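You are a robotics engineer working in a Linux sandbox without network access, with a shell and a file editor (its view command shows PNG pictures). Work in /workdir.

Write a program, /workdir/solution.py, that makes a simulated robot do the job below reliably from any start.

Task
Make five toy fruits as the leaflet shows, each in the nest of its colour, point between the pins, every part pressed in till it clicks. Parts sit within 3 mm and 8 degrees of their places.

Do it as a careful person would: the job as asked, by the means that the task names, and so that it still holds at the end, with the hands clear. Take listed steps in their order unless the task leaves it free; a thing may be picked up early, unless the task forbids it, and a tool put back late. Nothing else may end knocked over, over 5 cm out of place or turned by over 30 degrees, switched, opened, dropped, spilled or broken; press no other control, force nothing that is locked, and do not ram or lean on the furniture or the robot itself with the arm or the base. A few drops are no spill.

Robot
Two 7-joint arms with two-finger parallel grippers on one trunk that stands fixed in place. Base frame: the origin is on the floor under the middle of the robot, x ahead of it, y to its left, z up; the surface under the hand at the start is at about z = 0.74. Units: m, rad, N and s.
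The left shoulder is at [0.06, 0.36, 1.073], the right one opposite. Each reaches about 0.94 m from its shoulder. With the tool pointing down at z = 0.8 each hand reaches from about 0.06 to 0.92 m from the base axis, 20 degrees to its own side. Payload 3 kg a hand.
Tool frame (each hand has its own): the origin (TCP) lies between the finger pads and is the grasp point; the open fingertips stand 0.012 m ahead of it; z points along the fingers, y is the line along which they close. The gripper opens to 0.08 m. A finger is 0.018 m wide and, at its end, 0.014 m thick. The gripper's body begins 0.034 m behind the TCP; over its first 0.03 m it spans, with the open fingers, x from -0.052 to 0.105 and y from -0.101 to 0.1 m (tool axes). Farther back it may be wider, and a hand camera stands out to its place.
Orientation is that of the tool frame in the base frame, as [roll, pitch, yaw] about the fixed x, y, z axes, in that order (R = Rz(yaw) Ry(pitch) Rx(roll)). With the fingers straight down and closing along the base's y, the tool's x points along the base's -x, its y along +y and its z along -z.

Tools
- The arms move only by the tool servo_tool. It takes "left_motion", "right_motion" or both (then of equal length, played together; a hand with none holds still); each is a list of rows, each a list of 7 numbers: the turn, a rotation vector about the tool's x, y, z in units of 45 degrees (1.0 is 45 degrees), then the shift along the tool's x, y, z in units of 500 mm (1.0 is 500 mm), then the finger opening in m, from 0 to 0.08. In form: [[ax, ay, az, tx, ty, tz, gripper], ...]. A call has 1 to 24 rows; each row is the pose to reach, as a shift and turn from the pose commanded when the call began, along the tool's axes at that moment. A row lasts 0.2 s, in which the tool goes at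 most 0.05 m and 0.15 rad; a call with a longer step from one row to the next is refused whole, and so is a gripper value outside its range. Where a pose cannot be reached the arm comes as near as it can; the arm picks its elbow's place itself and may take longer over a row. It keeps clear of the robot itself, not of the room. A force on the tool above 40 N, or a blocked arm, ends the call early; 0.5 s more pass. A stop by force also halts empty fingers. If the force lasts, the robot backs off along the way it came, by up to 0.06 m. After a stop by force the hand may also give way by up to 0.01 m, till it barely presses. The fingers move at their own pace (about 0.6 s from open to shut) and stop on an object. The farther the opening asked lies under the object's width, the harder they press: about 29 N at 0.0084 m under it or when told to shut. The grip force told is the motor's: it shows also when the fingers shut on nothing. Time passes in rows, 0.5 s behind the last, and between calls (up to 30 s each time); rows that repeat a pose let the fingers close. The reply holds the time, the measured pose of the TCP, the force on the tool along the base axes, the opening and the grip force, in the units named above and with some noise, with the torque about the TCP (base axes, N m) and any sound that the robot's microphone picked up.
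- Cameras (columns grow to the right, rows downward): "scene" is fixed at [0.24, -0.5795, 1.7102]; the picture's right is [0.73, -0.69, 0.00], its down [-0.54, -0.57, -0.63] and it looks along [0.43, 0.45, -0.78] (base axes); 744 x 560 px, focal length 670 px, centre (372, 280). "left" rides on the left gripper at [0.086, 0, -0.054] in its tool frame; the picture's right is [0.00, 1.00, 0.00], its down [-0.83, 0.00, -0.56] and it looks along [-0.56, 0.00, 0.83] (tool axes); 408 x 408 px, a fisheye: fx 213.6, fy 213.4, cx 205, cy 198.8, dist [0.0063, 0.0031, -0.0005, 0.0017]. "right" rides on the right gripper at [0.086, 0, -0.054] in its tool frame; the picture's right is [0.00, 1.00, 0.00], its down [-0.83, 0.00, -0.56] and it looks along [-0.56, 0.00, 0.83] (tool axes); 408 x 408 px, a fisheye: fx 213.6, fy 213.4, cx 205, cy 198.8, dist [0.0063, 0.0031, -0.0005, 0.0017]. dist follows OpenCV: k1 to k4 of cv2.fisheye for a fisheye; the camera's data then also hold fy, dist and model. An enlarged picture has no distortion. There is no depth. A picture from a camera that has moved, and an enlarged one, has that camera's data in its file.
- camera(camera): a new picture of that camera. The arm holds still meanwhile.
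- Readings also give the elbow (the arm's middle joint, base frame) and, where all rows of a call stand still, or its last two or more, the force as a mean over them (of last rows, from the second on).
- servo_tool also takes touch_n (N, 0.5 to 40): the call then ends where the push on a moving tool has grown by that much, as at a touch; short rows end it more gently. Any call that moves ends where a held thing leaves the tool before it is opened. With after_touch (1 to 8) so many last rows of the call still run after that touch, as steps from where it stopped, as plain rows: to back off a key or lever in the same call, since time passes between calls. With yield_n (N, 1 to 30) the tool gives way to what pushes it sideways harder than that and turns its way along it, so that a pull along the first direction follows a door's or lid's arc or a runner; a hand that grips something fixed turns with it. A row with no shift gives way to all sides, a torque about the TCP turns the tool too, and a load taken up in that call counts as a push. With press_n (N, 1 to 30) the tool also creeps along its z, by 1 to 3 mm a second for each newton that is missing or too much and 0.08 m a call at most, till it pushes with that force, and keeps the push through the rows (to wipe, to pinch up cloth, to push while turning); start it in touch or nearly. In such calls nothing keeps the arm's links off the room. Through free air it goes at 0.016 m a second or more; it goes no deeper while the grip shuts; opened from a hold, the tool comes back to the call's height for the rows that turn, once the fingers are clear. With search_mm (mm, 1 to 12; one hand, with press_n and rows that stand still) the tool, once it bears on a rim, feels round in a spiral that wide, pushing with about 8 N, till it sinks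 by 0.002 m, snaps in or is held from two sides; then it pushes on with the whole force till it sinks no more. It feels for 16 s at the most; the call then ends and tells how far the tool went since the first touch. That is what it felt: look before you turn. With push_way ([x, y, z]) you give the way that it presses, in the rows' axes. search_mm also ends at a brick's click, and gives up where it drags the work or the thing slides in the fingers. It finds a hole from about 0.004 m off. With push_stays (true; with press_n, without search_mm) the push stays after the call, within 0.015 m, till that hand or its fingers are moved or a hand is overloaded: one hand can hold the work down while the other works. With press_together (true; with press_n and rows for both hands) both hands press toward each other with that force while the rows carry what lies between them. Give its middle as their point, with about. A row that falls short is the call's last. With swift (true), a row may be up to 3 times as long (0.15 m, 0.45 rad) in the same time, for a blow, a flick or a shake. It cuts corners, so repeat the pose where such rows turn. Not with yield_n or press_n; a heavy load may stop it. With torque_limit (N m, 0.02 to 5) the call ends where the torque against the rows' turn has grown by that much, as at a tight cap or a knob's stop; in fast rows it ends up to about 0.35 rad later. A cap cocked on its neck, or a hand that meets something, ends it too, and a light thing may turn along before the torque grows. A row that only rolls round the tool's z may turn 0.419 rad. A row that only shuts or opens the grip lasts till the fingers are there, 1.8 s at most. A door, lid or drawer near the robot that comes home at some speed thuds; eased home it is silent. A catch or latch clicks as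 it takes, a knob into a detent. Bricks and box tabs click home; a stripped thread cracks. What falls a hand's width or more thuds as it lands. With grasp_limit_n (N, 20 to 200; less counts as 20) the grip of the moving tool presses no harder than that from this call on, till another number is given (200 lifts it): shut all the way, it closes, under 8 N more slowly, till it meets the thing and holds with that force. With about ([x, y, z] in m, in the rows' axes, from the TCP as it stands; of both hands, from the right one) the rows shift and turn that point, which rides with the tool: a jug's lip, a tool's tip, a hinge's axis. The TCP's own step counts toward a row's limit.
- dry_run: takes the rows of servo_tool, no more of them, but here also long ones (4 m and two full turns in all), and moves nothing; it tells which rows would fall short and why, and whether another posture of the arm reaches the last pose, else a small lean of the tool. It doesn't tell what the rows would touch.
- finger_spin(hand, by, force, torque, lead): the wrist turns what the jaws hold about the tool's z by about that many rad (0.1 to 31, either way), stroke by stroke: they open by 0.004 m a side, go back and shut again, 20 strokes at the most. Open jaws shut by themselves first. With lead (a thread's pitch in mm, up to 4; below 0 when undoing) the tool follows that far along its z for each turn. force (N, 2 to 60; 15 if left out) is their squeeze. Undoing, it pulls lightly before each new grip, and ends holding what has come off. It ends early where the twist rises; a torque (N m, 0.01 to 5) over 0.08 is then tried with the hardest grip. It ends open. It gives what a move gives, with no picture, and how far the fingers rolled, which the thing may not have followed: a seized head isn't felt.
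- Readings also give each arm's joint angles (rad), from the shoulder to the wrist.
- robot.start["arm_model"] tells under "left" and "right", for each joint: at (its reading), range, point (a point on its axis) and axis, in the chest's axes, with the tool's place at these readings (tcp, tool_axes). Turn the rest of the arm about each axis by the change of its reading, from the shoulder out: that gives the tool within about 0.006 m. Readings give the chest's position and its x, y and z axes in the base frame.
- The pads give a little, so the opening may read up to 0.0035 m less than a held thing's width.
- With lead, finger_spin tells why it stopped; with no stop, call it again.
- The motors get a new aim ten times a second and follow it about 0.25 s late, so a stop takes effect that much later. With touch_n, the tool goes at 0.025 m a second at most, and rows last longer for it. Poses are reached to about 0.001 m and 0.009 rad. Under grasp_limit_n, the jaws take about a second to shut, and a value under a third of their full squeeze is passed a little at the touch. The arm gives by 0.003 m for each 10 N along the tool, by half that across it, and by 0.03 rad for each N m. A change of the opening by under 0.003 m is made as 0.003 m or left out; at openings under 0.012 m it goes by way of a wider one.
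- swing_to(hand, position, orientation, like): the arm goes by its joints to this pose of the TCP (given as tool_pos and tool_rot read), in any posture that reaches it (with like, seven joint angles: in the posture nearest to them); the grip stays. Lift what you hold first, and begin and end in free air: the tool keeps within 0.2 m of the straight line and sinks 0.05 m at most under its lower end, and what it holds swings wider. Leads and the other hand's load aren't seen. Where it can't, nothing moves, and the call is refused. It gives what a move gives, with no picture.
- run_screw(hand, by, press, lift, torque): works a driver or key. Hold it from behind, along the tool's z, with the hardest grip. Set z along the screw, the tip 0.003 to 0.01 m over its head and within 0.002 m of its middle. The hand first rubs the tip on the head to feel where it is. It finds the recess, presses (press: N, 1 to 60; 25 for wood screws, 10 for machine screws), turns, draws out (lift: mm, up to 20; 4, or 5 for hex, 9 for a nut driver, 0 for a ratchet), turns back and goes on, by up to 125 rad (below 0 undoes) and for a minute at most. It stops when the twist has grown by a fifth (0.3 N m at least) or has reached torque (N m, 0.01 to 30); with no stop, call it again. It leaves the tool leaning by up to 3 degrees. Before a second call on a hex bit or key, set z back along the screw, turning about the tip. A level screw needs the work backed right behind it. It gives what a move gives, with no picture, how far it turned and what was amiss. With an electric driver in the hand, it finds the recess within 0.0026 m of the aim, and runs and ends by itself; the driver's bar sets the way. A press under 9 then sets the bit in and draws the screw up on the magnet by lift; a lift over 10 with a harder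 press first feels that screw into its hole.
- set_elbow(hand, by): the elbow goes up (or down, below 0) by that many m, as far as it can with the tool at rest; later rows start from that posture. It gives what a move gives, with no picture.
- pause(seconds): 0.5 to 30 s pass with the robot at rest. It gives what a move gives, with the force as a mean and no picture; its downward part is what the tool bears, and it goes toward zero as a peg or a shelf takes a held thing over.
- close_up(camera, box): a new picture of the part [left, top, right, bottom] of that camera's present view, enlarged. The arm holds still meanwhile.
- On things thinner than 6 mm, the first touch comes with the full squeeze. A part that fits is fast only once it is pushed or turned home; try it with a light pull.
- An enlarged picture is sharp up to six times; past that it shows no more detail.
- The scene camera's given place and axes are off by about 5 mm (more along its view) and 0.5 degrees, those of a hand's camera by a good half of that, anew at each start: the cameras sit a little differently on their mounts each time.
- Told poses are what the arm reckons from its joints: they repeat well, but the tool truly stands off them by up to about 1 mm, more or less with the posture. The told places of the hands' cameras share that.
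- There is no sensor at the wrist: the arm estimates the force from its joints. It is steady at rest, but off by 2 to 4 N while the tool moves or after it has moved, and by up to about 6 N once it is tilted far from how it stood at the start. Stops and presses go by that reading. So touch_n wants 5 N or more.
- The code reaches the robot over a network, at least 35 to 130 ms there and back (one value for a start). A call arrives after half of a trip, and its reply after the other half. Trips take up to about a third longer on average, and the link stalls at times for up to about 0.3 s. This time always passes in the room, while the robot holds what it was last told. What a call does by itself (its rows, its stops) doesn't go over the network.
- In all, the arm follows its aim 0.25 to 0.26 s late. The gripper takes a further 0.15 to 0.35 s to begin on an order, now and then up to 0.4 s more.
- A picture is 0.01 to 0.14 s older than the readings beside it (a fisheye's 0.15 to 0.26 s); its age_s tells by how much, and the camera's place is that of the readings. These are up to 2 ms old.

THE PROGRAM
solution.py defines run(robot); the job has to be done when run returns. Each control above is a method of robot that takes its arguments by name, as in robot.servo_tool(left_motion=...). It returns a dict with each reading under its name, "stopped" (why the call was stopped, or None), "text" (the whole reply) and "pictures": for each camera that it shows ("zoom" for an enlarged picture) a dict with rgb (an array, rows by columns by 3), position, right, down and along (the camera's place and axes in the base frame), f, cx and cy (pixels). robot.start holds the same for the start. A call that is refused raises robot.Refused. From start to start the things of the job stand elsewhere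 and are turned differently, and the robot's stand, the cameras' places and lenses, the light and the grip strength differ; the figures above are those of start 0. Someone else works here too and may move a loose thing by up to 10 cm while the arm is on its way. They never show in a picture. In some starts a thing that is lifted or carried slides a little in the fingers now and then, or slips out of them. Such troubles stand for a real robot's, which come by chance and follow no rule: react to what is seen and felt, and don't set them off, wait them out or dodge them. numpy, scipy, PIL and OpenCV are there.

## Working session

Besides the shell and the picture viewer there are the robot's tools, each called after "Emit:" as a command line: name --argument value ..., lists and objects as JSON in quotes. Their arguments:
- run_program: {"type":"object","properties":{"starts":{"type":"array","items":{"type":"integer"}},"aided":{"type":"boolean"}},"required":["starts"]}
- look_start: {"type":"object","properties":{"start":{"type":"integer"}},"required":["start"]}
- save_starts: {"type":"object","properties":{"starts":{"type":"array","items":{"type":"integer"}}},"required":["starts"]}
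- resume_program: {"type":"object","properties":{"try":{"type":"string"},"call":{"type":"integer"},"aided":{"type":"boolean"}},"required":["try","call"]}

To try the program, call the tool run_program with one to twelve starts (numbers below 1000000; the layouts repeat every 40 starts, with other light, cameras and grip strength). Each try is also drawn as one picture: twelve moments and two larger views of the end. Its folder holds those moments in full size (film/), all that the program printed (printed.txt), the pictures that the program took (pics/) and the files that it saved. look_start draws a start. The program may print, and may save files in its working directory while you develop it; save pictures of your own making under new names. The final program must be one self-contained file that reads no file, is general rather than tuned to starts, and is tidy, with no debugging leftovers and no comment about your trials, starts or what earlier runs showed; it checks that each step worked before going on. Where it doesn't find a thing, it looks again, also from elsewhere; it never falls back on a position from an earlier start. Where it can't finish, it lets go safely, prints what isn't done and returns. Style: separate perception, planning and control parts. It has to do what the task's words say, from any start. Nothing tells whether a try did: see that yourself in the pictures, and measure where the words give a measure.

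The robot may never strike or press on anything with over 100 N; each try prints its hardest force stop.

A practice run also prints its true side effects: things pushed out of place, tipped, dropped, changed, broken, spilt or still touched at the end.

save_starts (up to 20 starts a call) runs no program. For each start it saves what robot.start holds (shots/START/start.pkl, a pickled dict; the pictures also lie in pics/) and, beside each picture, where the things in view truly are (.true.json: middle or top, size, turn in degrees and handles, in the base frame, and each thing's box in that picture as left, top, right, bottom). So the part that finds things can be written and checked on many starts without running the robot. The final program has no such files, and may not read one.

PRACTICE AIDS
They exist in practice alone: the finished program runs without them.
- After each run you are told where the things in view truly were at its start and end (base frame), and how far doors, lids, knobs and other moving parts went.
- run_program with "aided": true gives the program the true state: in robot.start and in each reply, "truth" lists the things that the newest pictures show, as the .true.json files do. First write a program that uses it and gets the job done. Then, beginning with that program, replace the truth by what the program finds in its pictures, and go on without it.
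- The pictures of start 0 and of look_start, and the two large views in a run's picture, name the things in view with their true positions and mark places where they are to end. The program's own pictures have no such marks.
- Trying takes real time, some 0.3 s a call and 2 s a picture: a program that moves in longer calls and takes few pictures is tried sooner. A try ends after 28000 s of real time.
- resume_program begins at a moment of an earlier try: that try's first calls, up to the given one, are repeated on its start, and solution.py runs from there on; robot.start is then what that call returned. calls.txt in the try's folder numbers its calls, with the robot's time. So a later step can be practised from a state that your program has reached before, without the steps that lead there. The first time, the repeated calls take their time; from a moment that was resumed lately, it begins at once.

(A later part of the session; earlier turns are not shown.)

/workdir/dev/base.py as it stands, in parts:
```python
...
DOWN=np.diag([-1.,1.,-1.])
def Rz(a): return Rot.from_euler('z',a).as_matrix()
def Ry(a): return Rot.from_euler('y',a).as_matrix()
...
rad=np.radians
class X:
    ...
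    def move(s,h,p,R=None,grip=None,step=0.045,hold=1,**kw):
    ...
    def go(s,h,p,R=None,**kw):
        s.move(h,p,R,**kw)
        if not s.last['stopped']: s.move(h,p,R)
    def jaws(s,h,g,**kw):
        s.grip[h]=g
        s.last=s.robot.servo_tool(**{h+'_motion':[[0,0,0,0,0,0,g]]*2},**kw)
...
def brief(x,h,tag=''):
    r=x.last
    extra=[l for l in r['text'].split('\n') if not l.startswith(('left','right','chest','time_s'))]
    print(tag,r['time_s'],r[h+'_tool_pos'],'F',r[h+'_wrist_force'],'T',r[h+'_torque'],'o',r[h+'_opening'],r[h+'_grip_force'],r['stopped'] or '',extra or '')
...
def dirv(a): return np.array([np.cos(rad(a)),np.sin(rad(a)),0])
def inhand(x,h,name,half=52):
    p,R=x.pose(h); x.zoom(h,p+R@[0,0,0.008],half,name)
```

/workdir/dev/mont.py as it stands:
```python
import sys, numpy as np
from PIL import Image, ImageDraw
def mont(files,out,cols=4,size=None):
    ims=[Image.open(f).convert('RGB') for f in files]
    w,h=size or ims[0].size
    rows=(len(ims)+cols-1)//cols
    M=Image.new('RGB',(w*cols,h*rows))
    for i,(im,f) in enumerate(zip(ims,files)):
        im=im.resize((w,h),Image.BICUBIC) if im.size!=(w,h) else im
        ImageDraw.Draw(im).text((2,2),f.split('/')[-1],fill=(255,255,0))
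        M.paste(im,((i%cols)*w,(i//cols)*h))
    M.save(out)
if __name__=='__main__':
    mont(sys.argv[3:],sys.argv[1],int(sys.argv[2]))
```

```bash
cd /workdir && python3 dev/mont.py /tmp/a.png 5 runs/010_start7/[ab]?.png; head -7 runs/010_start7/printed.txt; cat runs/010_start7/calls.txt | tail -62 | tr '\n' ';'
```

```text
above 65.7 [0.609, -0.1095, 0.7891] F [0.5, 0.4, -0.2] T [0.18, 0.1, 0.07] o 0.0 17.1  
0 66.9 [0.6088, -0.1094, 0.7879] F [0.7, 0.1, 0.1] T [0.19, 0.05, 0.1] o 0.0 16.7  
1 67.8 [0.6089, -0.1093, 0.7868] F [1.0, -0.7, 0.5] T [0.23, 0.09, 0.13] o 0.0 16.3  
2 68.8 [0.6089, -0.1092, 0.7865] F [1.0, -0.6, 2.5] T [0.23, 0.08, 0.11] o 0.0 16.3  
3 69.8 [0.609, -0.1091, 0.7864] F [0.0, -0.9, 5.1] T [0.21, 0.06, 0.12] o 0.0 16.6  
4 70.7 [0.6091, -0.109, 0.7864] F [-1.1, -1.3, 7.2] T [0.2, 0.06, 0.11] o 0.0 16.4  
5 71.7 [0.6091, -0.1092, 0.7863] F [-0.8, -0.6, 8.9] T [0.23, 0.05, 0.12] o 0.0 16.2  
67 59.1 s servo_tool;68 60.0 s servo_tool;69 61.0 s servo_tool;70 62.0 s pause;71 63.8 s servo_tool;72 64.8 s servo_tool;73 65.7 s servo_tool;74 65.8 s close_up;75 66.9 s servo_tool;76 67.8 s servo_tool;77 68.8 s servo_tool;78 69.8 s servo_tool;79 70.7 s servo_tool;80 71.7 s servo_tool;81 72.7 s servo_tool;82 73.6 s servo_tool;83 74.6 s servo_tool;84 75.5 s servo_tool;85 76.5 s servo_tool;86 77.5 s servo_tool;87 77.5 s close_up;88 78.6 s servo_tool;89 79.5 s servo_tool;90 80.9 s servo_tool;91 81.0 s close_up;92 81.1 s camera;93 81.2 s camera;94 83.9 s servo_tool;95 84.9 s servo_tool;96 86.0 s servo_tool;97 87.0 s servo_tool;98 87.1 s close_up;99 89.0 s servo_tool;100 89.1 s close_up;101 90.4 s servo_tool;102 90.4 s close_up;103 93.2 s servo_tool;104 94.2 s servo_tool;105 94.3 s close_up;106 95.3 s servo_tool;107 96.3 s servo_tool;108 96.3 s close_up;109 97.4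 s servo_tool;110 98.4 s servo_tool;111 99.4 s servo_tool;112 100.3 s servo_tool;113 101.3 s servo_tool;114 102.3 s servo_tool;115 103.2 s servo_tool;116 104.2 s servo_tool;117 105.2 s servo_tool;118 106.1 s servo_tool;119 107.1 s servo_tool;120 107.1 s close_up;121 107.3 s camera;122 107.4 s camera;123 109.6 s servo_tool;124 110.6 s servo_tool;125 111.5 s servo_tool;126 111.6 s close_up;127 111.7 s camera;128 111.8 s camera;
```

View /tmp/a.png

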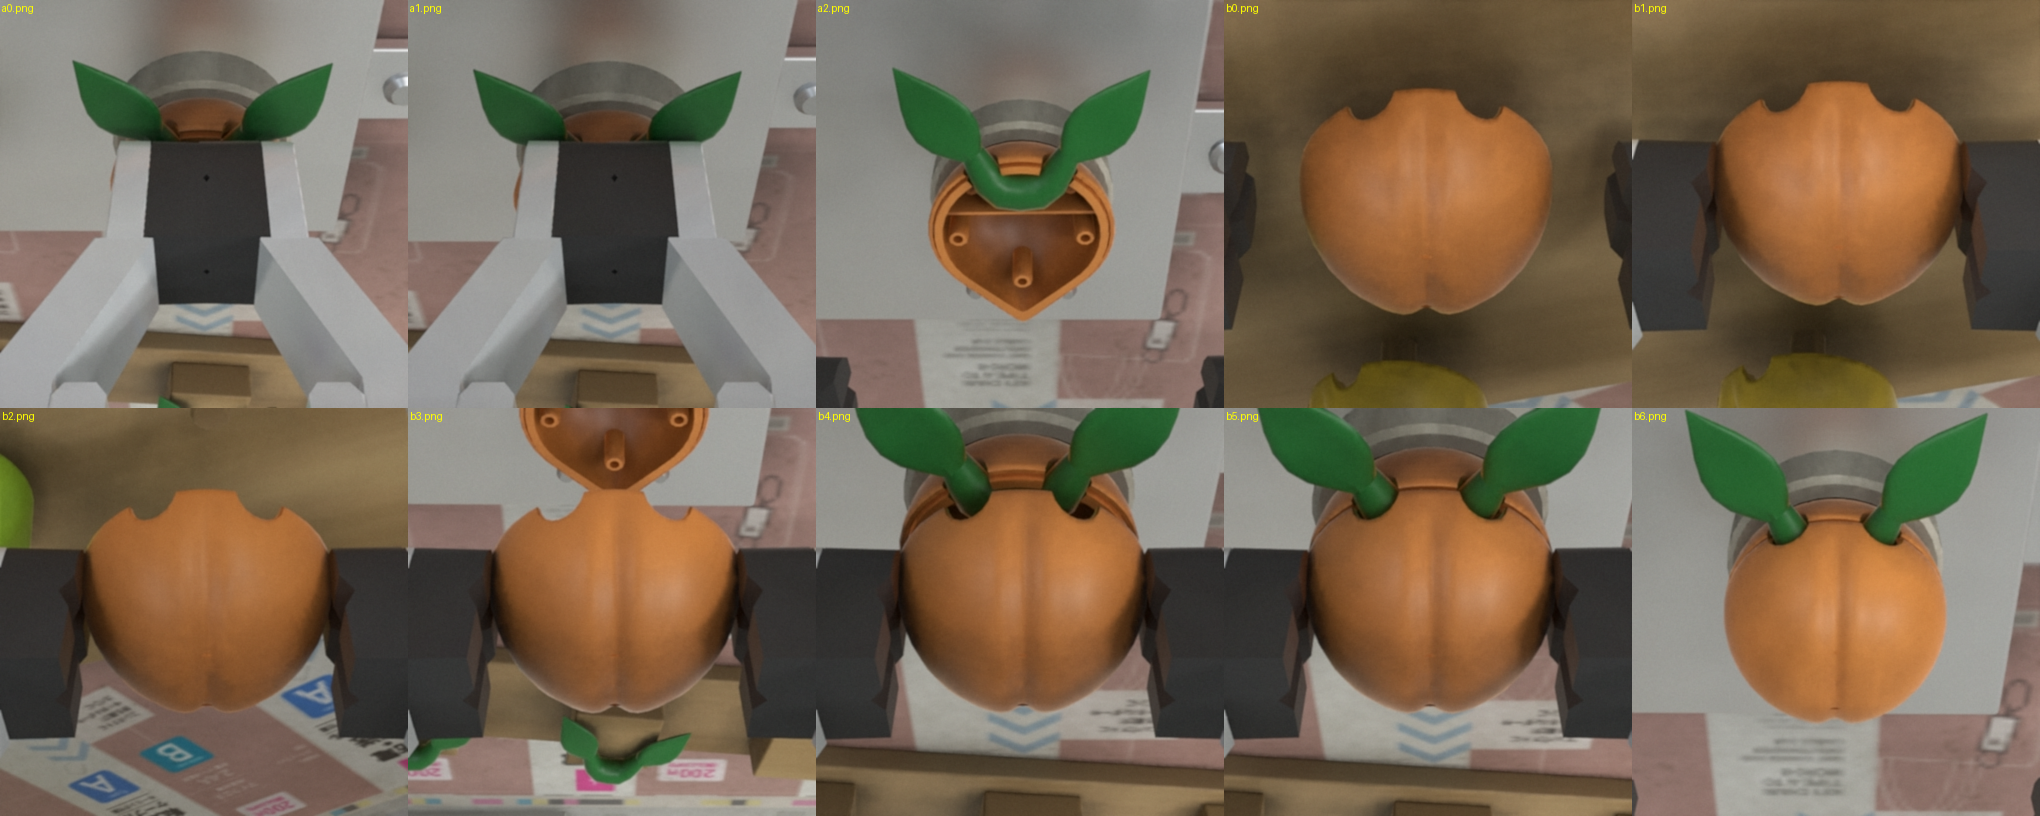

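```bash
cd /workdir && cat > dev/e7.py <<'EOF'
def press(x,h,f,rows=8,**kw):
    x.last=x.robot.servo_tool(**{h+'_motion':[[0,0,0,0,0,0,x.grip[h]]]*rows},press_n=f,**kw)
def st(x,N):
    r=x.robot.camera(camera='right')
    for t in r.get('truth') or []:
        if np.hypot(t['centre'][0]-N[0]+0.01,t['centre'][1]-N[1])<0.03: print('     T',t['name'],t['centre'],t['yaw'],t['tilt'])
B=[([0.506,0.132],-79),([0.607,0.039],-119),([0.496,0.072],-34),([0.611,0.104],56),([0.554,0.083],-164)]
S=[([0.779,-0.048],-93),([0.771,-0.108],-104),([0.763,-0.171],-95),([0.755,-0.233],-89),([0.747,-0.293],-100)]
F=[([0.632,-0.484],-130),([0.683,-0.531],-75),([0.573,-0.459],-100),([0.561,-0.526],-160),([0.622,-0.546],-95)]
def nest(i): return np.array([0.6243,-0.110-0.062*i,0.770])
def run(robot):
    x=X(robot); h='right'; up=np.array([0,0,1.])
    for i,(dx,dy,da,dp) in enumerate([(1.5,0,0,0),(0,1.8,0,0),(0,0,6,0),(0,0,0,6),(-1.8,0,-3,0)]):
        a=B[i][1]+90; c=np.r_[B[i][0],0.760]-0.0036*dirv(a); R=Rz(rad(a))@DOWN; N=nest(i)
        x.go(h,c+0.06*up,R,grip=0.046); x.go(h,c+0.0065*up,R); x.jaws(h,0.0); x.move(h,c+0.06*up,R)
        Ro=Rz(rad(da))@Ry(rad(dp)); T=N+np.array([dx,dy,0])*1e-3+Ro@(0.0065*up)
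        x.move(h,T+0.04*up,Ro@DOWN); x.go(h,T+0.004*up,Ro@DOWN); brief(x,h,'back%d'%i)
        press(x,h,13); brief(x,h,'  press')
        x.jaws(h,0.044); brief(x,h,'  open'); x.move(h,T+0.05*up); st(x,N)
    for i,(dx,dy,da,dz) in enumerate([(1.5,0,0,2.5),(-1.5,0,0,2.5),(0,1.5,0,2.5),(0,0,6,2.5),(0,0,0,5)]):
        a=S[i][1]+90; Ro=Rz(rad(a))@Ry(rad(-6)); c=np.r_[S[i][0],0.758]+0.0006*dirv(a); R=Ro@DOWN; g=np.array([-0.010,0,0.0075]); N=nest(i)
        x.go(h,c+Ro@g+0.055*up,R,grip=0.047); x.go(h,c+Ro@g,R); x.jaws(h,0.0); x.move(h,c+Ro@g+0.055*up,R)
        Ro=Rz(rad(da)); T=N+np.array([-19.3+dx,dy,dz])*1e-3+Ro@g
        x.move(h,T+0.04*up,Ro@DOWN); x.go(h,T+0.004*up,Ro@DOWN); x.move(h,T); brief(x,h,'sprig%d'%i)
        x.jaws(h,0.048); brief(x,h,'  open'); x.move(h,T+0.025*up); st(x,N); x.jaws(h,0.0)
        x.go(h,N+[-0.015,0,0.012+0.008],DOWN); press(x,h,15); brief(x,h,'  press'); x.move(h,T+0.05*up); st(x,N)
    for i,(dx,dy,da,dg) in enumerate([(1.5,0,0,1),(0,1.5,0,1),(0,0,5,1),(0,0,0,3),(0,0,0,5)]):
        a=F[i][1]+90; c=np.r_[F[i][0],0.7593]-0.0037*dirv(a); R=Rz(rad(a))@DOWN; N=nest(i); g=(0.012-dg*1e-3)*up
        x.go(h,c+0.065*up,R,grip=0.046); x.go(h,c+g,R); brief(x,h,'face%d'%i); x.jaws(h,0.0); brief(x,h,'  grip'); x.move(h,c+0.065*up,R)
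        Ro=Rz(rad(da)); T=N+np.array([dx,dy,1.3])*1e-3+g
        x.move(h,T+0.04*up,Ro@DOWN); inhand(x,h,'f%d'%i); x.go(h,T+0.005*up,Ro@DOWN); brief(x,h,'  above')
        press(x,h,15); brief(x,h,'  press')
        x.jaws(h,0.044); brief(x,h,'  open'); x.move(h,T+0.05*up); st(x,N)
EOF
cat dev/base.py dev/e7.py > solution.py
```

```text
(no output)
```

Emit:
run_program --starts '[7]' --aided true

```text
start 7: the program ran to its end; ended at 303 s after 230 calls; force stops 1, the hardest at 40 N; side effects: none; picture: runs/011_start7/film.png
truly, at the start (base frame, m): orange back shell middle [0.506, 0.132, 0.752], turned -79.0 degrees; dark leaf sprig middle [0.779, -0.048, 0.758], turned -93.0 degrees; orange face shell middle [0.632, -0.484, 0.768], turned -130.0 degrees; yellow back shell middle [0.607, 0.039, 0.752], turned -119.0 degrees; dark leaf sprig middle [0.771, -0.108, 0.758], turned -104.0 degrees; yellow face shell middle [0.683, -0.531, 0.768], turned -75.0 degrees; red back shell middle [0.496, 0.072, 0.752], turned -34.0 degrees; dark leaf sprig middle [0.763, -0.171, 0.758], turned -95.0 degrees; red face shell middle [0.573, -0.459, 0.768], turned -100.0 degrees; purple back shell middle [0.611, 0.104, 0.752], turned 56.0 degrees; dark leaf sprig middle [0.755, -0.233, 0.758], turned -89.0 degrees; purple face shell middle [0.561, -0.526, 0.768], turned -160.0 degrees; green back shell middle [0.554, 0.083, 0.752], turned -164.0 degrees; dark leaf sprig middle [0.747, -0.293, 0.758], turned -100.0 degrees; green face shell middle [0.622, -0.546, 0.768], turned -95.0 degrees; sprig rest middle [0.763, -0.17, 0.748], turned -97.0 degrees
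truly, at the end (base frame, m): orange back shell middle [0.628, -0.11, 0.762], turned -89.0 degrees; dark leaf sprig middle [0.605, -0.11, 0.771], turned -89.0 degrees; orange face shell middle [0.625, -0.11, 0.78], turned -79.0 degrees; yellow back shell middle [0.628, -0.172, 0.762], turned -89.0 degrees; dark leaf sprig middle [0.605, -0.172, 0.771], turned -90.0 degrees; yellow face shell middle [0.628, -0.172, 0.78], turned -89.0 degrees; red back shell middle [0.628, -0.234, 0.762], turned -83.0 degrees; dark leaf sprig middle [0.584, -0.236, 0.754], turned -72.0 degrees; red face shell middle [0.628, -0.234, 0.781], turned -85.0 degrees; purple back shell middle [0.628, -0.296, 0.762], turned -90.0 degrees; dark leaf sprig middle [0.605, -0.296, 0.771], turned -89.0 degrees; purple face shell middle [0.628, -0.296, 0.781], turned -89.0 degrees; green back shell middle [0.628, -0.358, 0.762], turned -93.0 degrees; dark leaf sprig middle [0.648, -0.073, 0.751], turned -18.0 degrees; green face shell middle [0.63, -0.357, 0.781], turned -88.0 degrees; peg board middle [0.618, -0.509, 0.756], turned -110.0 degrees
 dark leaf sprig [0.605, -0.172, 0.771] -90.0 0
     T yellow face shell [0.628, -0.172, 0.78] -89.0 0
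face2 254.4 [0.5691, -0.4586, 0.7696] F [-0.1, 1.0, 0.9] T [0.06, -0.07, 0.06] o 0.0471 0.1  ['stops so far: 1, the hardest at 40 N']
  grip 256.3 [0.5692, -0.4586, 0.7697] F [0.0, 0.9, 1.1] T [0.07, -0.07, 0.04] o 0.0331 21.5  ['stops so far: 1, the hardest at 40 N']
  above 261.5 [0.6251, -0.2342, 0.7868] F [0.7, 1.1, 1.9] T [0.03, 0.06, 0.03] o 0.0331 21.0  ['stops so far: 1, the hardest at 40 N']
  press 263.7 [0.6247, -0.234, 0.7824] F [-5.8, -1.3, 14.4] T [-0.1, 0.19, 0.02] o 0.0331 20.9  ['stops so far: 1, the hardest at 40 N']
  open 265.9 [0.6244, -0.2341, 0.7826] F [0.9, 0.6, 1.4] T [-0.08, 0.06, 0.07] o 0.0441 0.1  ['stops so far: 1, the hardest at 40 N']
     T red back shell [0.628, -0.234, 0.762] -83.0 0
     T red face shell [0.628, -0.234, 0.781] -85.0 0
face3 273.1 [0.56, -0.5226, 0.7681] F [2.7, -0.4, 0.3] T [0.06, 0.12, -0.03] o 0.0471 0.1  ['stops so far: 1, the hardest at 40 N']
  grip 274.2 [0.56, -0.5226, 0.7681] F [2.7, -0.4, 0.5] T [0.07, 0.14, -0.02] o 0.0331 21.2  ['stops so far: 1, the hardest at 40 N']
  above 280.0 [0.6248, -0.2962, 0.7854] F [0.3, 0.3, 1.0] T [0.15, -0.13, 0.07] o 0.0331 21.1  ['stops so far: 1, the hardest at 40 N']
  press 282.2 [0.625, -0.2961, 0.7822] F [-4.3, -0.4, 15.1] T [0.04, 0.05, 0.08] o 0.0331 21.3  ['stops so far: 1, the hardest at 40 N']
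  open 284.2 [0.6249, -0.2961, 0.7823] F [1.2, 0.5, 1.4] T [0.0, 0.06, 0.1] o 0.0441 0.0  ['stops so far: 1, the hardest at 40 N']
     T purple back shell [0.628, -0.296, 0.762] -90.0 0
     T dark leaf sprig [0.605, -0.296, 0.771] -89.0 1
     T purple face shell [0.628, -0.296, 0.781] -89.0 0
face4 290.7 [0.618, -0.5446, 0.7659] F [1.7, 0.4, 0.9] T [0.01, 0.0, -0.14] o 0.0471 0.0  ['stops so far: 1, the hardest at 40 N']
  grip 292.6 [0.618, -0.5447, 0.766] F [1.6, 0.5, 0.9] T [0.01, -0.01, -0.14] o 0.0331 20.3  ['stops so far: 1, the hardest at 40 N']
  above 297.9 [0.6249, -0.358, 0.7832] F [0.4, 2.0, 0.6] T [-0.08, 0.03, 0.11] o 0.0331 21.0  ['stops so far: 1, the hardest at 40 N']
  press 300.1 [0.6253, -0.3577, 0.7824] F [-2.2, 2.7, 15.0] T [-0.08, 0.13, 0.14] o 0.0331 21.2  ['stops so far: 1, the hardest at 40 N']
  open 301.8 [0.6254, -0.3579, 0.7815] F [2.7, 1.1, 0.1] T [-0.02, 0.1, 0.18] o 0.0441 0.0  ['stops so far: 1, the hardest at 40 N']
     T green back shell [0.628, -0.358, 0.762] -93.0 0
     T green face shell [0.63, -0.357, 0.781] -88.0 0
```

```bash
cd /workdir; cat runs/011_start7/printed.txt | sed 's/ T \[[^]]*\]//'
```

```text
back0 12.9 [0.6252, -0.1101, 0.7805] F [0.8, 0.0, 2.1] o 0.0331 20.8  
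  press 15.1 [0.6247, -0.1103, 0.7764] F [-4.6, -1.4, 13.1] o 0.0331 21.4  ['heard: snap']
  open 16.7 [0.6247, -0.1103, 0.7764] F [0.5, 0.9, 1.7] o 0.0441 0.0  
     T orange back shell [0.628, -0.11, 0.762] -89.0 0
back1 29.4 [0.6239, -0.1698, 0.7803] F [0.7, 1.1, 0.6] o 0.0331 20.7  
  press 30.7 [0.6248, -0.1721, 0.7764] F [-0.5, -0.7, 4.2] o 0.0331 20.6 stopped in row 4 (right hand): the force on the tool passed its limit at 40 N (the readings are from after the stop); the commanded pose is now the measured one ['heard: snap', 'stops so far: 1, the hardest at 40 N', 'stopped in row 4 (right hand): the force on the tool passed its limit at 40 N (the readings are from after the stop); the commanded pose is now the measured one']
  open 31.9 [0.6249, -0.1711, 0.7768] F [1.5, 0.8, 1.3] o 0.0441 0.1  ['stops so far: 1, the hardest at 40 N']
     T yellow back shell [0.628, -0.172, 0.762] -89.0 0
back2 45.9 [0.6245, -0.2338, 0.7807] F [0.5, -0.4, 0.6] o 0.0331 20.9  ['stops so far: 1, the hardest at 40 N']
  press 48.1 [0.6242, -0.2342, 0.7765] F [-3.6, -2.3, 13.4] o 0.0331 21.4  ['heard: snap', 'stops so far: 1, the hardest at 40 N']
  open 50.3 [0.6241, -0.2342, 0.7765] F [1.3, -0.8, 1.7] o 0.0441 0.0  ['stops so far: 1, the hardest at 40 N']
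     T red back shell [0.628, -0.234, 0.762] -83.0 0
back3 68.6 [0.6253, -0.2957, 0.7811] F [1.1, -0.5, 1.7] o 0.0331 21.0  ['stops so far: 1, the hardest at 40 N']
  press 70.7 [0.6245, -0.296, 0.7764] F [-2.6, -0.9, 11.7] o 0.0331 21.2  ['heard: snap', 'stops so far: 1, the hardest at 40 N']
  open 72.3 [0.6244, -0.2961, 0.7763] F [1.4, 0.7, 2.1] o 0.0441 0.1  ['stops so far: 1, the hardest at 40 N']
     T purple back shell [0.628, -0.296, 0.762] -90.0 0
back4 86.9 [0.6232, -0.3577, 0.7809] F [0.7, 0.6, 1.6] o 0.0331 21.4  ['stops so far: 1, the hardest at 40 N']
  press 89.1 [0.6236, -0.3579, 0.7767] F [-2.0, 0.8, 11.7] o 0.0331 20.4  ['heard: snap', 'stops so far: 1, the hardest at 40 N']
  open 90.9 [0.6235, -0.358, 0.7767] F [0.5, 1.9, 0.5] o 0.0441 0.1  ['stops so far: 1, the hardest at 40 N']
     T green back shell [0.628, -0.358, 0.762] -93.0 0
sprig0 104.7 [0.5959, -0.1103, 0.7792] F [-1.9, 1.1, 2.3] o 0.0388 20.9  ['stops so far: 1, the hardest at 40 N']
  open 106.0 [0.5968, -0.1107, 0.7795] F [0.6, 0.2, 2.7] o 0.0479 0.1  ['stops so far: 1, the hardest at 40 N']
     T orange back shell [0.628, -0.11, 0.762] -89.0 0
     T dark leaf sprig [0.604, -0.11, 0.772] -89.0 0
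  press 112.7 [0.6093, -0.1095, 0.7851] F [-3.7, -2.9, 15.2] o 0.0 16.4  ['heard: snap', 'stops so far: 1, the hardest at 40 N']
     T orange back shell [0.628, -0.11, 0.762] -89.0 0
     T dark leaf sprig [0.605, -0.11, 0.771] -89.0 1
sprig1 126.1 [0.5933, -0.1734, 0.7798] F [0.1, -1.6, 1.0] o 0.0388 21.1  ['stops so far: 1, the hardest at 40 N']
  open 127.5 [0.5936, -0.1721, 0.7799] F [0.9, 0.4, 0.4] o 0.0486 0.0  ['stops so far: 1, the hardest at 40 N']
     T yellow back shell [0.628, -0.172, 0.762] -89.0 0
     T dark leaf sprig [0.604, -0.173, 0.772] -90.0 0
  press 134.3 [0.6094, -0.172, 0.7854] F [-5.4, -1.0, 14.8] o 0.0 16.7  ['heard: snap', 'stops so far: 1, the hardest at 40 N']
     T yellow back shell [0.628, -0.172, 0.762] -89.0 0
     T dark leaf sprig [0.605, -0.172, 0.771] -90.0 0
sprig2 147.5 [0.5949, -0.2325, 0.7797] F [0.6, 1.6, 1.3] o 0.0388 21.0  ['stops so far: 1, the hardest at 40 N']
  open 149.2 [0.5949, -0.2325, 0.7797] F [0.5, 1.5, 1.3] o 0.0479 0.1  ['stops so far: 1, the hardest at 40 N']
     T red back shell [0.628, -0.234, 0.762] -83.0 0
     T dark leaf sprig [0.604, -0.233, 0.772] -91.0 4
  press 156.0 [0.6122, -0.2336, 0.7872] F [1.3, 0.3, 14.9] o 0.0 16.5  ['stops so far: 1, the hardest at 40 N']
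     T red back shell [0.628, -0.234, 0.762] -83.0 0
     T dark leaf sprig [0.604, -0.232, 0.765] -106.0 73
sprig3 169.4 [0.595, -0.2971, 0.7795] F [-0.5, -0.7, 1.4] o 0.0388 21.6  ['stops so far: 1, the hardest at 40 N']
  open 170.8 [0.595, -0.297, 0.7795] F [0.9, 0.6, 1.9] o 0.0479 0.1  ['stops so far: 1, the hardest at 40 N']
     T purple back shell [0.628, -0.296, 0.762] -90.0 0
     T dark leaf sprig [0.604, -0.297, 0.772] -89.0 0
  press 177.4 [0.6107, -0.2955, 0.7855] F [-2.2, 1.1, 14.6] o 0.0 15.8  ['heard: snap', 'stops so far: 1, the hardest at 40 N']
     T purple back shell [0.628, -0.296, 0.762] -90.0 0
     T dark leaf sprig [0.605, -0.296, 0.771] -89.0 1
sprig4 194.7 [0.5941, -0.3579, 0.7826] F [1.6, 1.2, 0.1] o 0.0369 20.5  ['stops so far: 1, the hardest at 40 N']
  open 195.9 [0.5941, -0.3579, 0.7826] F [1.7, 1.1, 0.1] o 0.0479 0.1  ['stops so far: 1, the hardest at 40 N']
     T green back shell [0.628, -0.358, 0.762] -93.0 0
     T dark leaf sprig [0.609, -0.349, 0.801] -68.0 6
  press 206.8 [0.6112, -0.3571, 0.7796] F [1.4, 0.9, 13.8] o 0.0369 20.5  ['stops so far: 1, the hardest at 40 N']
     T green back shell [0.628, -0.358, 0.762] -93.0 0
     T dark leaf sprig [0.607, -0.354, 0.82] -68.0 5
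face0 212.9 [0.629, -0.4814, 0.7698] F [1.1, 0.7, 0.3] o 0.046 0.0  ['stops so far: 1, the hardest at 40 N']
  grip 218.6 [0.6289, -0.4815, 0.7697] F [1.2, 0.8, 0.1] o 0.0342 21.2  ['stops so far: 1, the hardest at 40 N']
  above 224.4 [0.6254, -0.1094, 0.7866] F [1.0, 0.2, 0.7] o 0.0342 21.4  ['stops so far: 1, the hardest at 40 N']
  press 226.6 [0.6255, -0.1094, 0.7818] F [-5.2, -1.3, 15.1] o 0.0342 21.0  ['stops so far: 1, the hardest at 40 N']
  open 228.6 [0.6255, -0.1094, 0.782] F [0.4, 0.6, 0.8] o 0.0441 0.0  ['stops so far: 1, the hardest at 40 N']
     T orange back shell [0.628, -0.11, 0.762] -89.0 0
     T dark leaf sprig [0.605, -0.11, 0.771] -89.0 0
     T orange face shell [0.625, -0.11, 0.78] -79.0 4
face1 235.7 [0.6791, -0.5317, 0.771] F [0.3, 0.2, 0.4] o 0.0471 0.1  ['stops so far: 1, the hardest at 40 N']
  grip 237.6 [0.6792, -0.5317, 0.7707] F [0.5, 0.8, 0.8] o 0.0331 21.6  ['stops so far: 1, the hardest at 40 N']
  above 243.5 [0.6245, -0.1708, 0.7871] F [0.6, 0.1, 0.9] o 0.0331 20.7  ['stops so far: 1, the hardest at 40 N']
  press 245.7 [0.6245, -0.1719, 0.7825] F [-4.9, -5.0, 15.4] o 0.0331 20.7  ['heard: snap', 'stops so far: 1, the hardest at 40 N']
  open 247.7 [0.6243, -0.1721, 0.7825] F [1.1, 0.2, 0.2] o 0.0441 0.0  ['stops so far: 1, the hardest at 40 N']
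     T yellow back shell [0.628, -0.172, 0.762] -89.0 0
     T dark leaf sprig [0.605, -0.172, 0.771] -90.0 0
     T yellow face shell [0.628, -0.172, 0.78] -89.0 0
face2 254.4 [0.5691, -0.4586, 0.7696] F [-0.1, 1.0, 0.9] o 0.0471 0.1  ['stops so far: 1, the hardest at 40 N']
  grip 256.3 [0.5692, -0.4586, 0.7697] F [0.0, 0.9, 1.1] o 0.0331 21.5  ['stops so far: 1, the hardest at 40 N']
  above 261.5 [0.6251, -0.2342, 0.7868] F [0.7, 1.1, 1.9] o 0.0331 21.0  ['stops so far: 1, the hardest at 40 N']
  press 263.7 [0.6247, -0.234, 0.7824] F [-5.8, -1.3, 14.4] o 0.0331 20.9  ['stops so far: 1, the hardest at 40 N']
  open 265.9 [0.6244, -0.2341, 0.7826] F [0.9, 0.6, 1.4] o 0.0441 0.1  ['stops so far: 1, the hardest at 40 N']
     T red back shell [0.628, -0.234, 0.762] -83.0 0
     T red face shell [0.628, -0.234, 0.781] -85.0 0
face3 273.1 [0.56, -0.5226, 0.7681] F [2.7, -0.4, 0.3] o 0.0471 0.1  ['stops so far: 1, the hardest at 40 N']
  grip 274.2 [0.56, -0.5226, 0.7681] F [2.7, -0.4, 0.5] o 0.0331 21.2  ['stops so far: 1, the hardest at 40 N']
  above 280.0 [0.6248, -0.2962, 0.7854] F [0.3, 0.3, 1.0] o 0.0331 21.1  ['stops so far: 1, the hardest at 40 N']
  press 282.2 [0.625, -0.2961, 0.7822] F [-4.3, -0.4, 15.1] o 0.0331 21.3  ['stops so far: 1, the hardest at 40 N']
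  open 284.2 [0.6249, -0.2961, 0.7823] F [1.2, 0.5, 1.4] o 0.0441 0.0  ['stops so far: 1, the hardest at 40 N']
     T purple back shell [0.628, -0.296, 0.762] -90.0 0
     T dark leaf sprig [0.605, -0.296, 0.771] -89.0 1
     T purple face shell [0.628, -0.296, 0.781] -89.0 0
face4 290.7 [0.618, -0.5446, 0.7659] F [1.7, 0.4, 0.9] o 0.0471 0.0  ['stops so far: 1, the hardest at 40 N']
  grip 292.6 [0.618, -0.5447, 0.766] F [1.6, 0.5, 0.9] o 0.0331 20.3  ['stops so far: 1, the hardest at 40 N']
  above 297.9 [0.6249, -0.358, 0.7832] F [0.4, 2.0, 0.6] o 0.0331 21.0  ['stops so far: 1, the hardest at 40 N']
  press 300.1 [0.6253, -0.3577, 0.7824] F [-2.2, 2.7, 15.0] o 0.0331 21.2  ['stops so far: 1, the hardest at 40 N']
  open 301.8 [0.6254, -0.3579, 0.7815] F [2.7, 1.1, 0.1] o 0.0441 0.0  ['stops so far: 1, the hardest at 40 N']
     T green back shell [0.628, -0.358, 0.762] -93.0 0
     T green face shell [0.63, -0.357, 0.781] -88.0 0
```

```bash
cd /workdir; ls; ls dev runs; cat dev/base.py; cat dev/cal.py
```

```text
dev
pics
runs
shots
solution.py
start0
dev:
base.py
cal.py
e1.py
e2.py
e3.py
e4.py
e5.py
e6.py
e7.py
fit.py
fit_shell.py
fit_sprig.py
m7.npy
mont.py

runs:
001_start0
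003_start0
004_start0
005_start7
006_start7
007_start7
008_start7
009_start7
010_start7
011_start7
import numpy as np, pickle, cv2, time
from scipy.spatial.transform import Rotation as Rot
from PIL import Image
np.set_printoptions(precision=4, suppress=True, linewidth=160)
DOWN=np.diag([-1.,1.,-1.])
def Rz(a): return Rot.from_euler('z',a).as_matrix()
def Ry(a): return Rot.from_euler('y',a).as_matrix()
def Rx(a): return Rot.from_euler('x',a).as_matrix()
rad=np.radians
class X:
    def __init__(s,robot):
        s.robot=robot; s.last=robot.start; s.grip={h:min(0.08,max(0,robot.start[h+'_opening'])) for h in('left','right')}; s.n=0
    def pose(s,h):
        return np.array(s.last[h+'_tool_pos']),Rot.from_euler('xyz',s.last[h+'_tool_rot']).as_matrix()
    def rep(s,h,tag=''):
        r=s.last
        extra=[l for l in r['text'].split('\n') if not l.startswith(('left_','right_','chest','time_s'))]
        print(tag,'t',r['time_s'],r[h+'_tool_pos'],r[h+'_tool_rot'],'F',r[h+'_wrist_force'],'T',r[h+'_torque'],'open',r[h+'_opening'],r[h+'_grip_force'],'stop',r['stopped'],extra)
    def move(s,h,p,R=None,grip=None,step=0.045,hold=1,**kw):
        p=np.array(p,float)
        if grip is not None: s.grip[h]=grip
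        while True:
            p0,R0=s.pose(h)
            if R is None: R=R0
            d=R0.T@(p-p0); w=Rot.from_matrix(R0.T@R).as_rotvec()
            n=max(1,int(np.ceil(max(np.linalg.norm(d)/step,np.linalg.norm(w)/0.14))))
            m=min(n,24-hold)
            rows=[list(w*k/n/rad(45))+list(d*k/n/0.5)+[s.grip[h]] for k in range(1,m+1)]
            rows+= [rows[-1]]*hold
            s.last=s.robot.servo_tool(**{h+'_motion':[[float(v) for v in r] for r in rows]},**kw)
            if m==n or s.last['stopped']: return s.last
    def go(s,h,p,R=None,**kw):
        s.move(h,p,R,**kw)
        if not s.last['stopped']: s.move(h,p,R)
    def jaws(s,h,g,**kw):
        s.grip[h]=g
        s.last=s.robot.servo_tool(**{h+'_motion':[[0,0,0,0,0,0,g]]*2},**kw)
    def keep(s,name,pic,h):
        Image.fromarray(pic['rgb']).save(name+'.png')
        d=dict(pic); d['state']={k:v for k,v in s.last.items() if k not in('pictures','arm_model')}; d['hand']=h
        pickle.dump(d,open(name+'.pkl','wb'))
    def cam(s,h,name):
        r=s.robot.camera(camera=h); s.keep(name,r['pictures'][h],h); return r['pictures'][h]
    def zoom(s,h,pt,half,name):
        p,R=s.pose(h)
        c=p+R@np.array([0.086,0,-0.054]); A=R@np.array([[0,1,0],[-0.8271,0,-0.562],[-0.562,0,0.8271]]).T
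        v=A.T@(np.array(pt)-c); th=np.arctan2(np.hypot(*v[:2]),v[2]); u=v[:2]/np.hypot(*v[:2])*th*213.6+[205,198.8]
        half=min(half,u.min(),408-u.max()); box=[int(round(a)) for a in (u[0]-half,u[1]-half,u[0]+half,u[1]+half)]
        r=s.robot.close_up(camera=h,box=box); pic=r['pictures']['zoom']; s.keep(name,pic,h)
        return pic
    def szoom(s,pt,half,name):
        c=s.scene
        v=np.array([c['right'],c['down'],c['along']])@(np.array(pt)-c['position']); u=v[:2]/v[2]*c['f']+[c['cx'],c['cy']]
        box=[int(round(a)) for a in (u[0]-half*1.33,u[1]-half,u[0]+half*1.33,u[1]+half)]
        r=s.robot.close_up(camera='scene',box=box); pic=r['pictures']['zoom']; s.keep(name,pic,'scene')
        return pic
def look_pose(pt,dist,yaw=0,elev=56):
    # tool pose whose camera axis meets pt at this distance and elevation
    R=Rz(yaw)@Ry(rad(elev-55.8))@DOWN
    along=R@np.array([-0.562,0,0.8271])
    return np.array(pt)-along*dist-R@np.array([0.086,0,-0.054]),R
def rel(x,h,d,n=1,hold=1,**kw):
    p0,R0=x.pose(h); d=R0.T@np.array(d,float)
    rows=[[0,0,0]+[float(v) for v in d*k/n/0.5]+[x.grip[h]] for k in range(1,n+1)]; rows+=[rows[-1]]*hold
    x.last=x.robot.servo_tool(**{h+'_motion':rows},**kw)
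def brief(x,h,tag=''):
    r=x.last
    extra=[l for l in r['text'].split('\n') if not l.startswith(('left','right','chest','time_s'))]
    print(tag,r['time_s'],r[h+'_tool_pos'],'F',r[h+'_wrist_force'],'T',r[h+'_torque'],'o',r[h+'_opening'],r[h+'_grip_force'],r['stopped'] or '',extra or '')
def truth(x,key):
    r=x.robot.camera(camera='scene'); r2=x.robot.camera(camera='right')
    seen=set()
    for t in (r.get('truth') or [])+(r2.get('truth') or []):
        if key(t) and str(t) not in seen: seen.add(str(t)); print('   TRUTH',{k:v for k,v in t.items() if k!='size'})
def dirv(a): return np.array([np.cos(rad(a)),np.sin(rad(a)),0])
def inhand(x,h,name,half=52):
    p,R=x.pose(h); x.zoom(h,p+R@[0,0,0.008],half,name)
import numpy as np, pickle, cv2, glob
from scipy.spatial.transform import Rotation as Rot
from scipy.optimize import least_squares
np.set_printoptions(precision=4, suppress=True, linewidth=160)
class View:
    def __init__(s,pic,mount=np.zeros(6)):
        s.pic=pic; s.rgb=pic['rgb']; s.f=pic['f']; s.c=np.array([pic['cx'],pic['cy']])
        A=np.array([pic['right'],pic['down'],pic['along']]).T
        u,_,vt=np.linalg.svd(A); s.A0=u@vt; s.p0=np.array(pic['position']); s.set(mount)
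    def set(s,m):
        s.p=s.p0+s.A0@m[:3]; s.A=s.A0@Rot.from_rotvec(m[3:6]).as_matrix(); return s
    def proj(s,P):
        v=(P-s.p)@s.A; return v[...,:2]/v[...,2:]*s.f+s.c-0.5
    def ray(s,u):
        u=(np.asarray(u,float)+0.5-s.c)/s.f
        return np.concatenate([u,np.ones(u.shape[:-1]+(1,))],-1)@s.A.T
    def plane(s,u,z):
        d=s.ray(u); return s.p+d*((z-s.p[2])/d[...,2:])
    def rect(s,c,z,half,res):
        g=np.arange(-half,half,res); X,Y=np.meshgrid(g,g,indexing='ij')
        P=np.stack([c[0]-X,c[1]-Y,np.full_like(X,z)],-1); u=s.proj(P).astype(np.float32)
        return cv2.remap(s.rgb,u[...,0],u[...,1],cv2.INTER_CUBIC),P
def calibrate(V,c,z=0.74,verbose=True):
    m=np.zeros(7); m[6]=z
    for it in range(3):
        R=[v.set(m).rect(c,m[6],0.06,0.0003) for v in V]
        G=[cv2.cvtColor(r[0],cv2.COLOR_RGB2GRAY) for r in R]; P=R[0][1]
        val=[cv2.erode((g>45).astype(np.uint8)|cv2.morphologyEx((g>45).astype(np.uint8),cv2.MORPH_CLOSE,np.ones((3,3))),np.ones((3,3))) for g in G]
        pts=cv2.goodFeaturesToTrack(G[0],80,0.03,18,blockSize=9).reshape(-1,2).astype(int)
        obs=[]; W=18; S=40 if it==0 else 8
        for k,(px,py) in enumerate(pts):
            if min(px,py)<W+S or max(px,py)>=400-W-S: continue
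            T=G[0][py-W:py+W+1,px-W:px+W+1]
            for j in range(1,len(V)):
                sc=cv2.matchTemplate(G[j][py-W-S:py+W+S+1,px-W-S:px+W+S+1],T,cv2.TM_CCOEFF_NORMED)
                iy,ix=np.unravel_index(sc.argmax(),sc.shape)
                if sc.max()<0.85 or min(ix,iy)==0 or max(ix,iy)==2*S: continue
                dx=0.5*(sc[iy,ix-1]-sc[iy,ix+1])/(sc[iy,ix-1]-2*sc[iy,ix]+sc[iy,ix+1]); dy=0.5*(sc[iy-1,ix]-sc[iy+1,ix])/(sc[iy-1,ix]-2*sc[iy,ix]+sc[iy+1,ix])
                Q=P[py,px]-np.array([iy-S+dy,ix-S+dx,0])*0.0003
                obs.append((j,*V[0].proj(P[py,px]),*V[j].proj(Q)))
        obs=np.array(obs)
        def res(m):
            out=[]
            for j in range(1,len(V)):
                o=obs[obs[:,0]==j]
                out.append((V[0].set(m).plane(o[:,1:3],m[6])-V[j].set(m).plane(o[:,3:5],m[6]))[:,:2]*0.13/(V[0].p[2]-m[6]))
            return np.r_[np.vstack(out).ravel()*1e3/0.1*0.1,m[:3]/0.003,m[3:6]/0.005,(m[6]-0.74)/0.001]
        r=least_squares(res,m,loss='soft_l1',x_scale=0.001); m=r.x
        e=r.fun[:-7].reshape(-1,2)
        if verbose:
            print(len(obs),m[:3]*1e3,np.degrees(m[3:6]),m[6],'med',np.median(np.abs(e)))
    if verbose:
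        o=np.sort(obs[:,0])
        for j in range(1,len(V)): print(j,(o==j).sum(),np.median(e[o==j],0))
    return m

CA=np.array([[0,1,0],[-0.8271,0,-0.562],[-0.562,0,0.8271]]).T
def viatool(d):
    s=d['state']; h=d['hand']; R=Rot.from_euler('xyz',s[h+'_tool_rot']).as_matrix(); d=dict(d)
    d['position']=np.array(s[h+'_tool_pos'])+R@[0.086,0,-0.054]; d['right'],d['down'],d['along']=(R@CA).T
    return d
M7=np.r_[np.array([-1.03,0.505,4.85])*1e-3,np.radians([0.13,0.278,-0.256])]
def load(f,m=M7): return View(viatool(pickle.load(open(f,'rb'))),m)
def objrect(v,c,yaw,z,half=0.027,res=0.0001,grid=True):
    # picture of plane z in object frame: up = +u (point direction), left = +v
    g=np.arange(-half,half,res); U,W=np.meshgrid(-g,-g,indexing='ij'); a=np.radians(yaw)
    P=np.stack([c[0]+U*np.cos(a)-W*np.sin(a),c[1]+U*np.sin(a)+W*np.cos(a),np.full_like(U,z)],-1); u=v.proj(P).astype(np.float32)
    im=cv2.remap(v.rgb,u[...,0],u[...,1],cv2.INTER_CUBIC); im=np.clip(im*1.5,0,255).astype(np.uint8)
    if grid:
        for t in np.arange(-0.05,0.051,0.005):
            k=int(round((half-t)/res))
            if 0<=k<len(g):
                col=(255,255,255) if abs(t)<1e-6 else (0,255,255)
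                im[k,::4]=col; im[::4,k]=col
    return im
```

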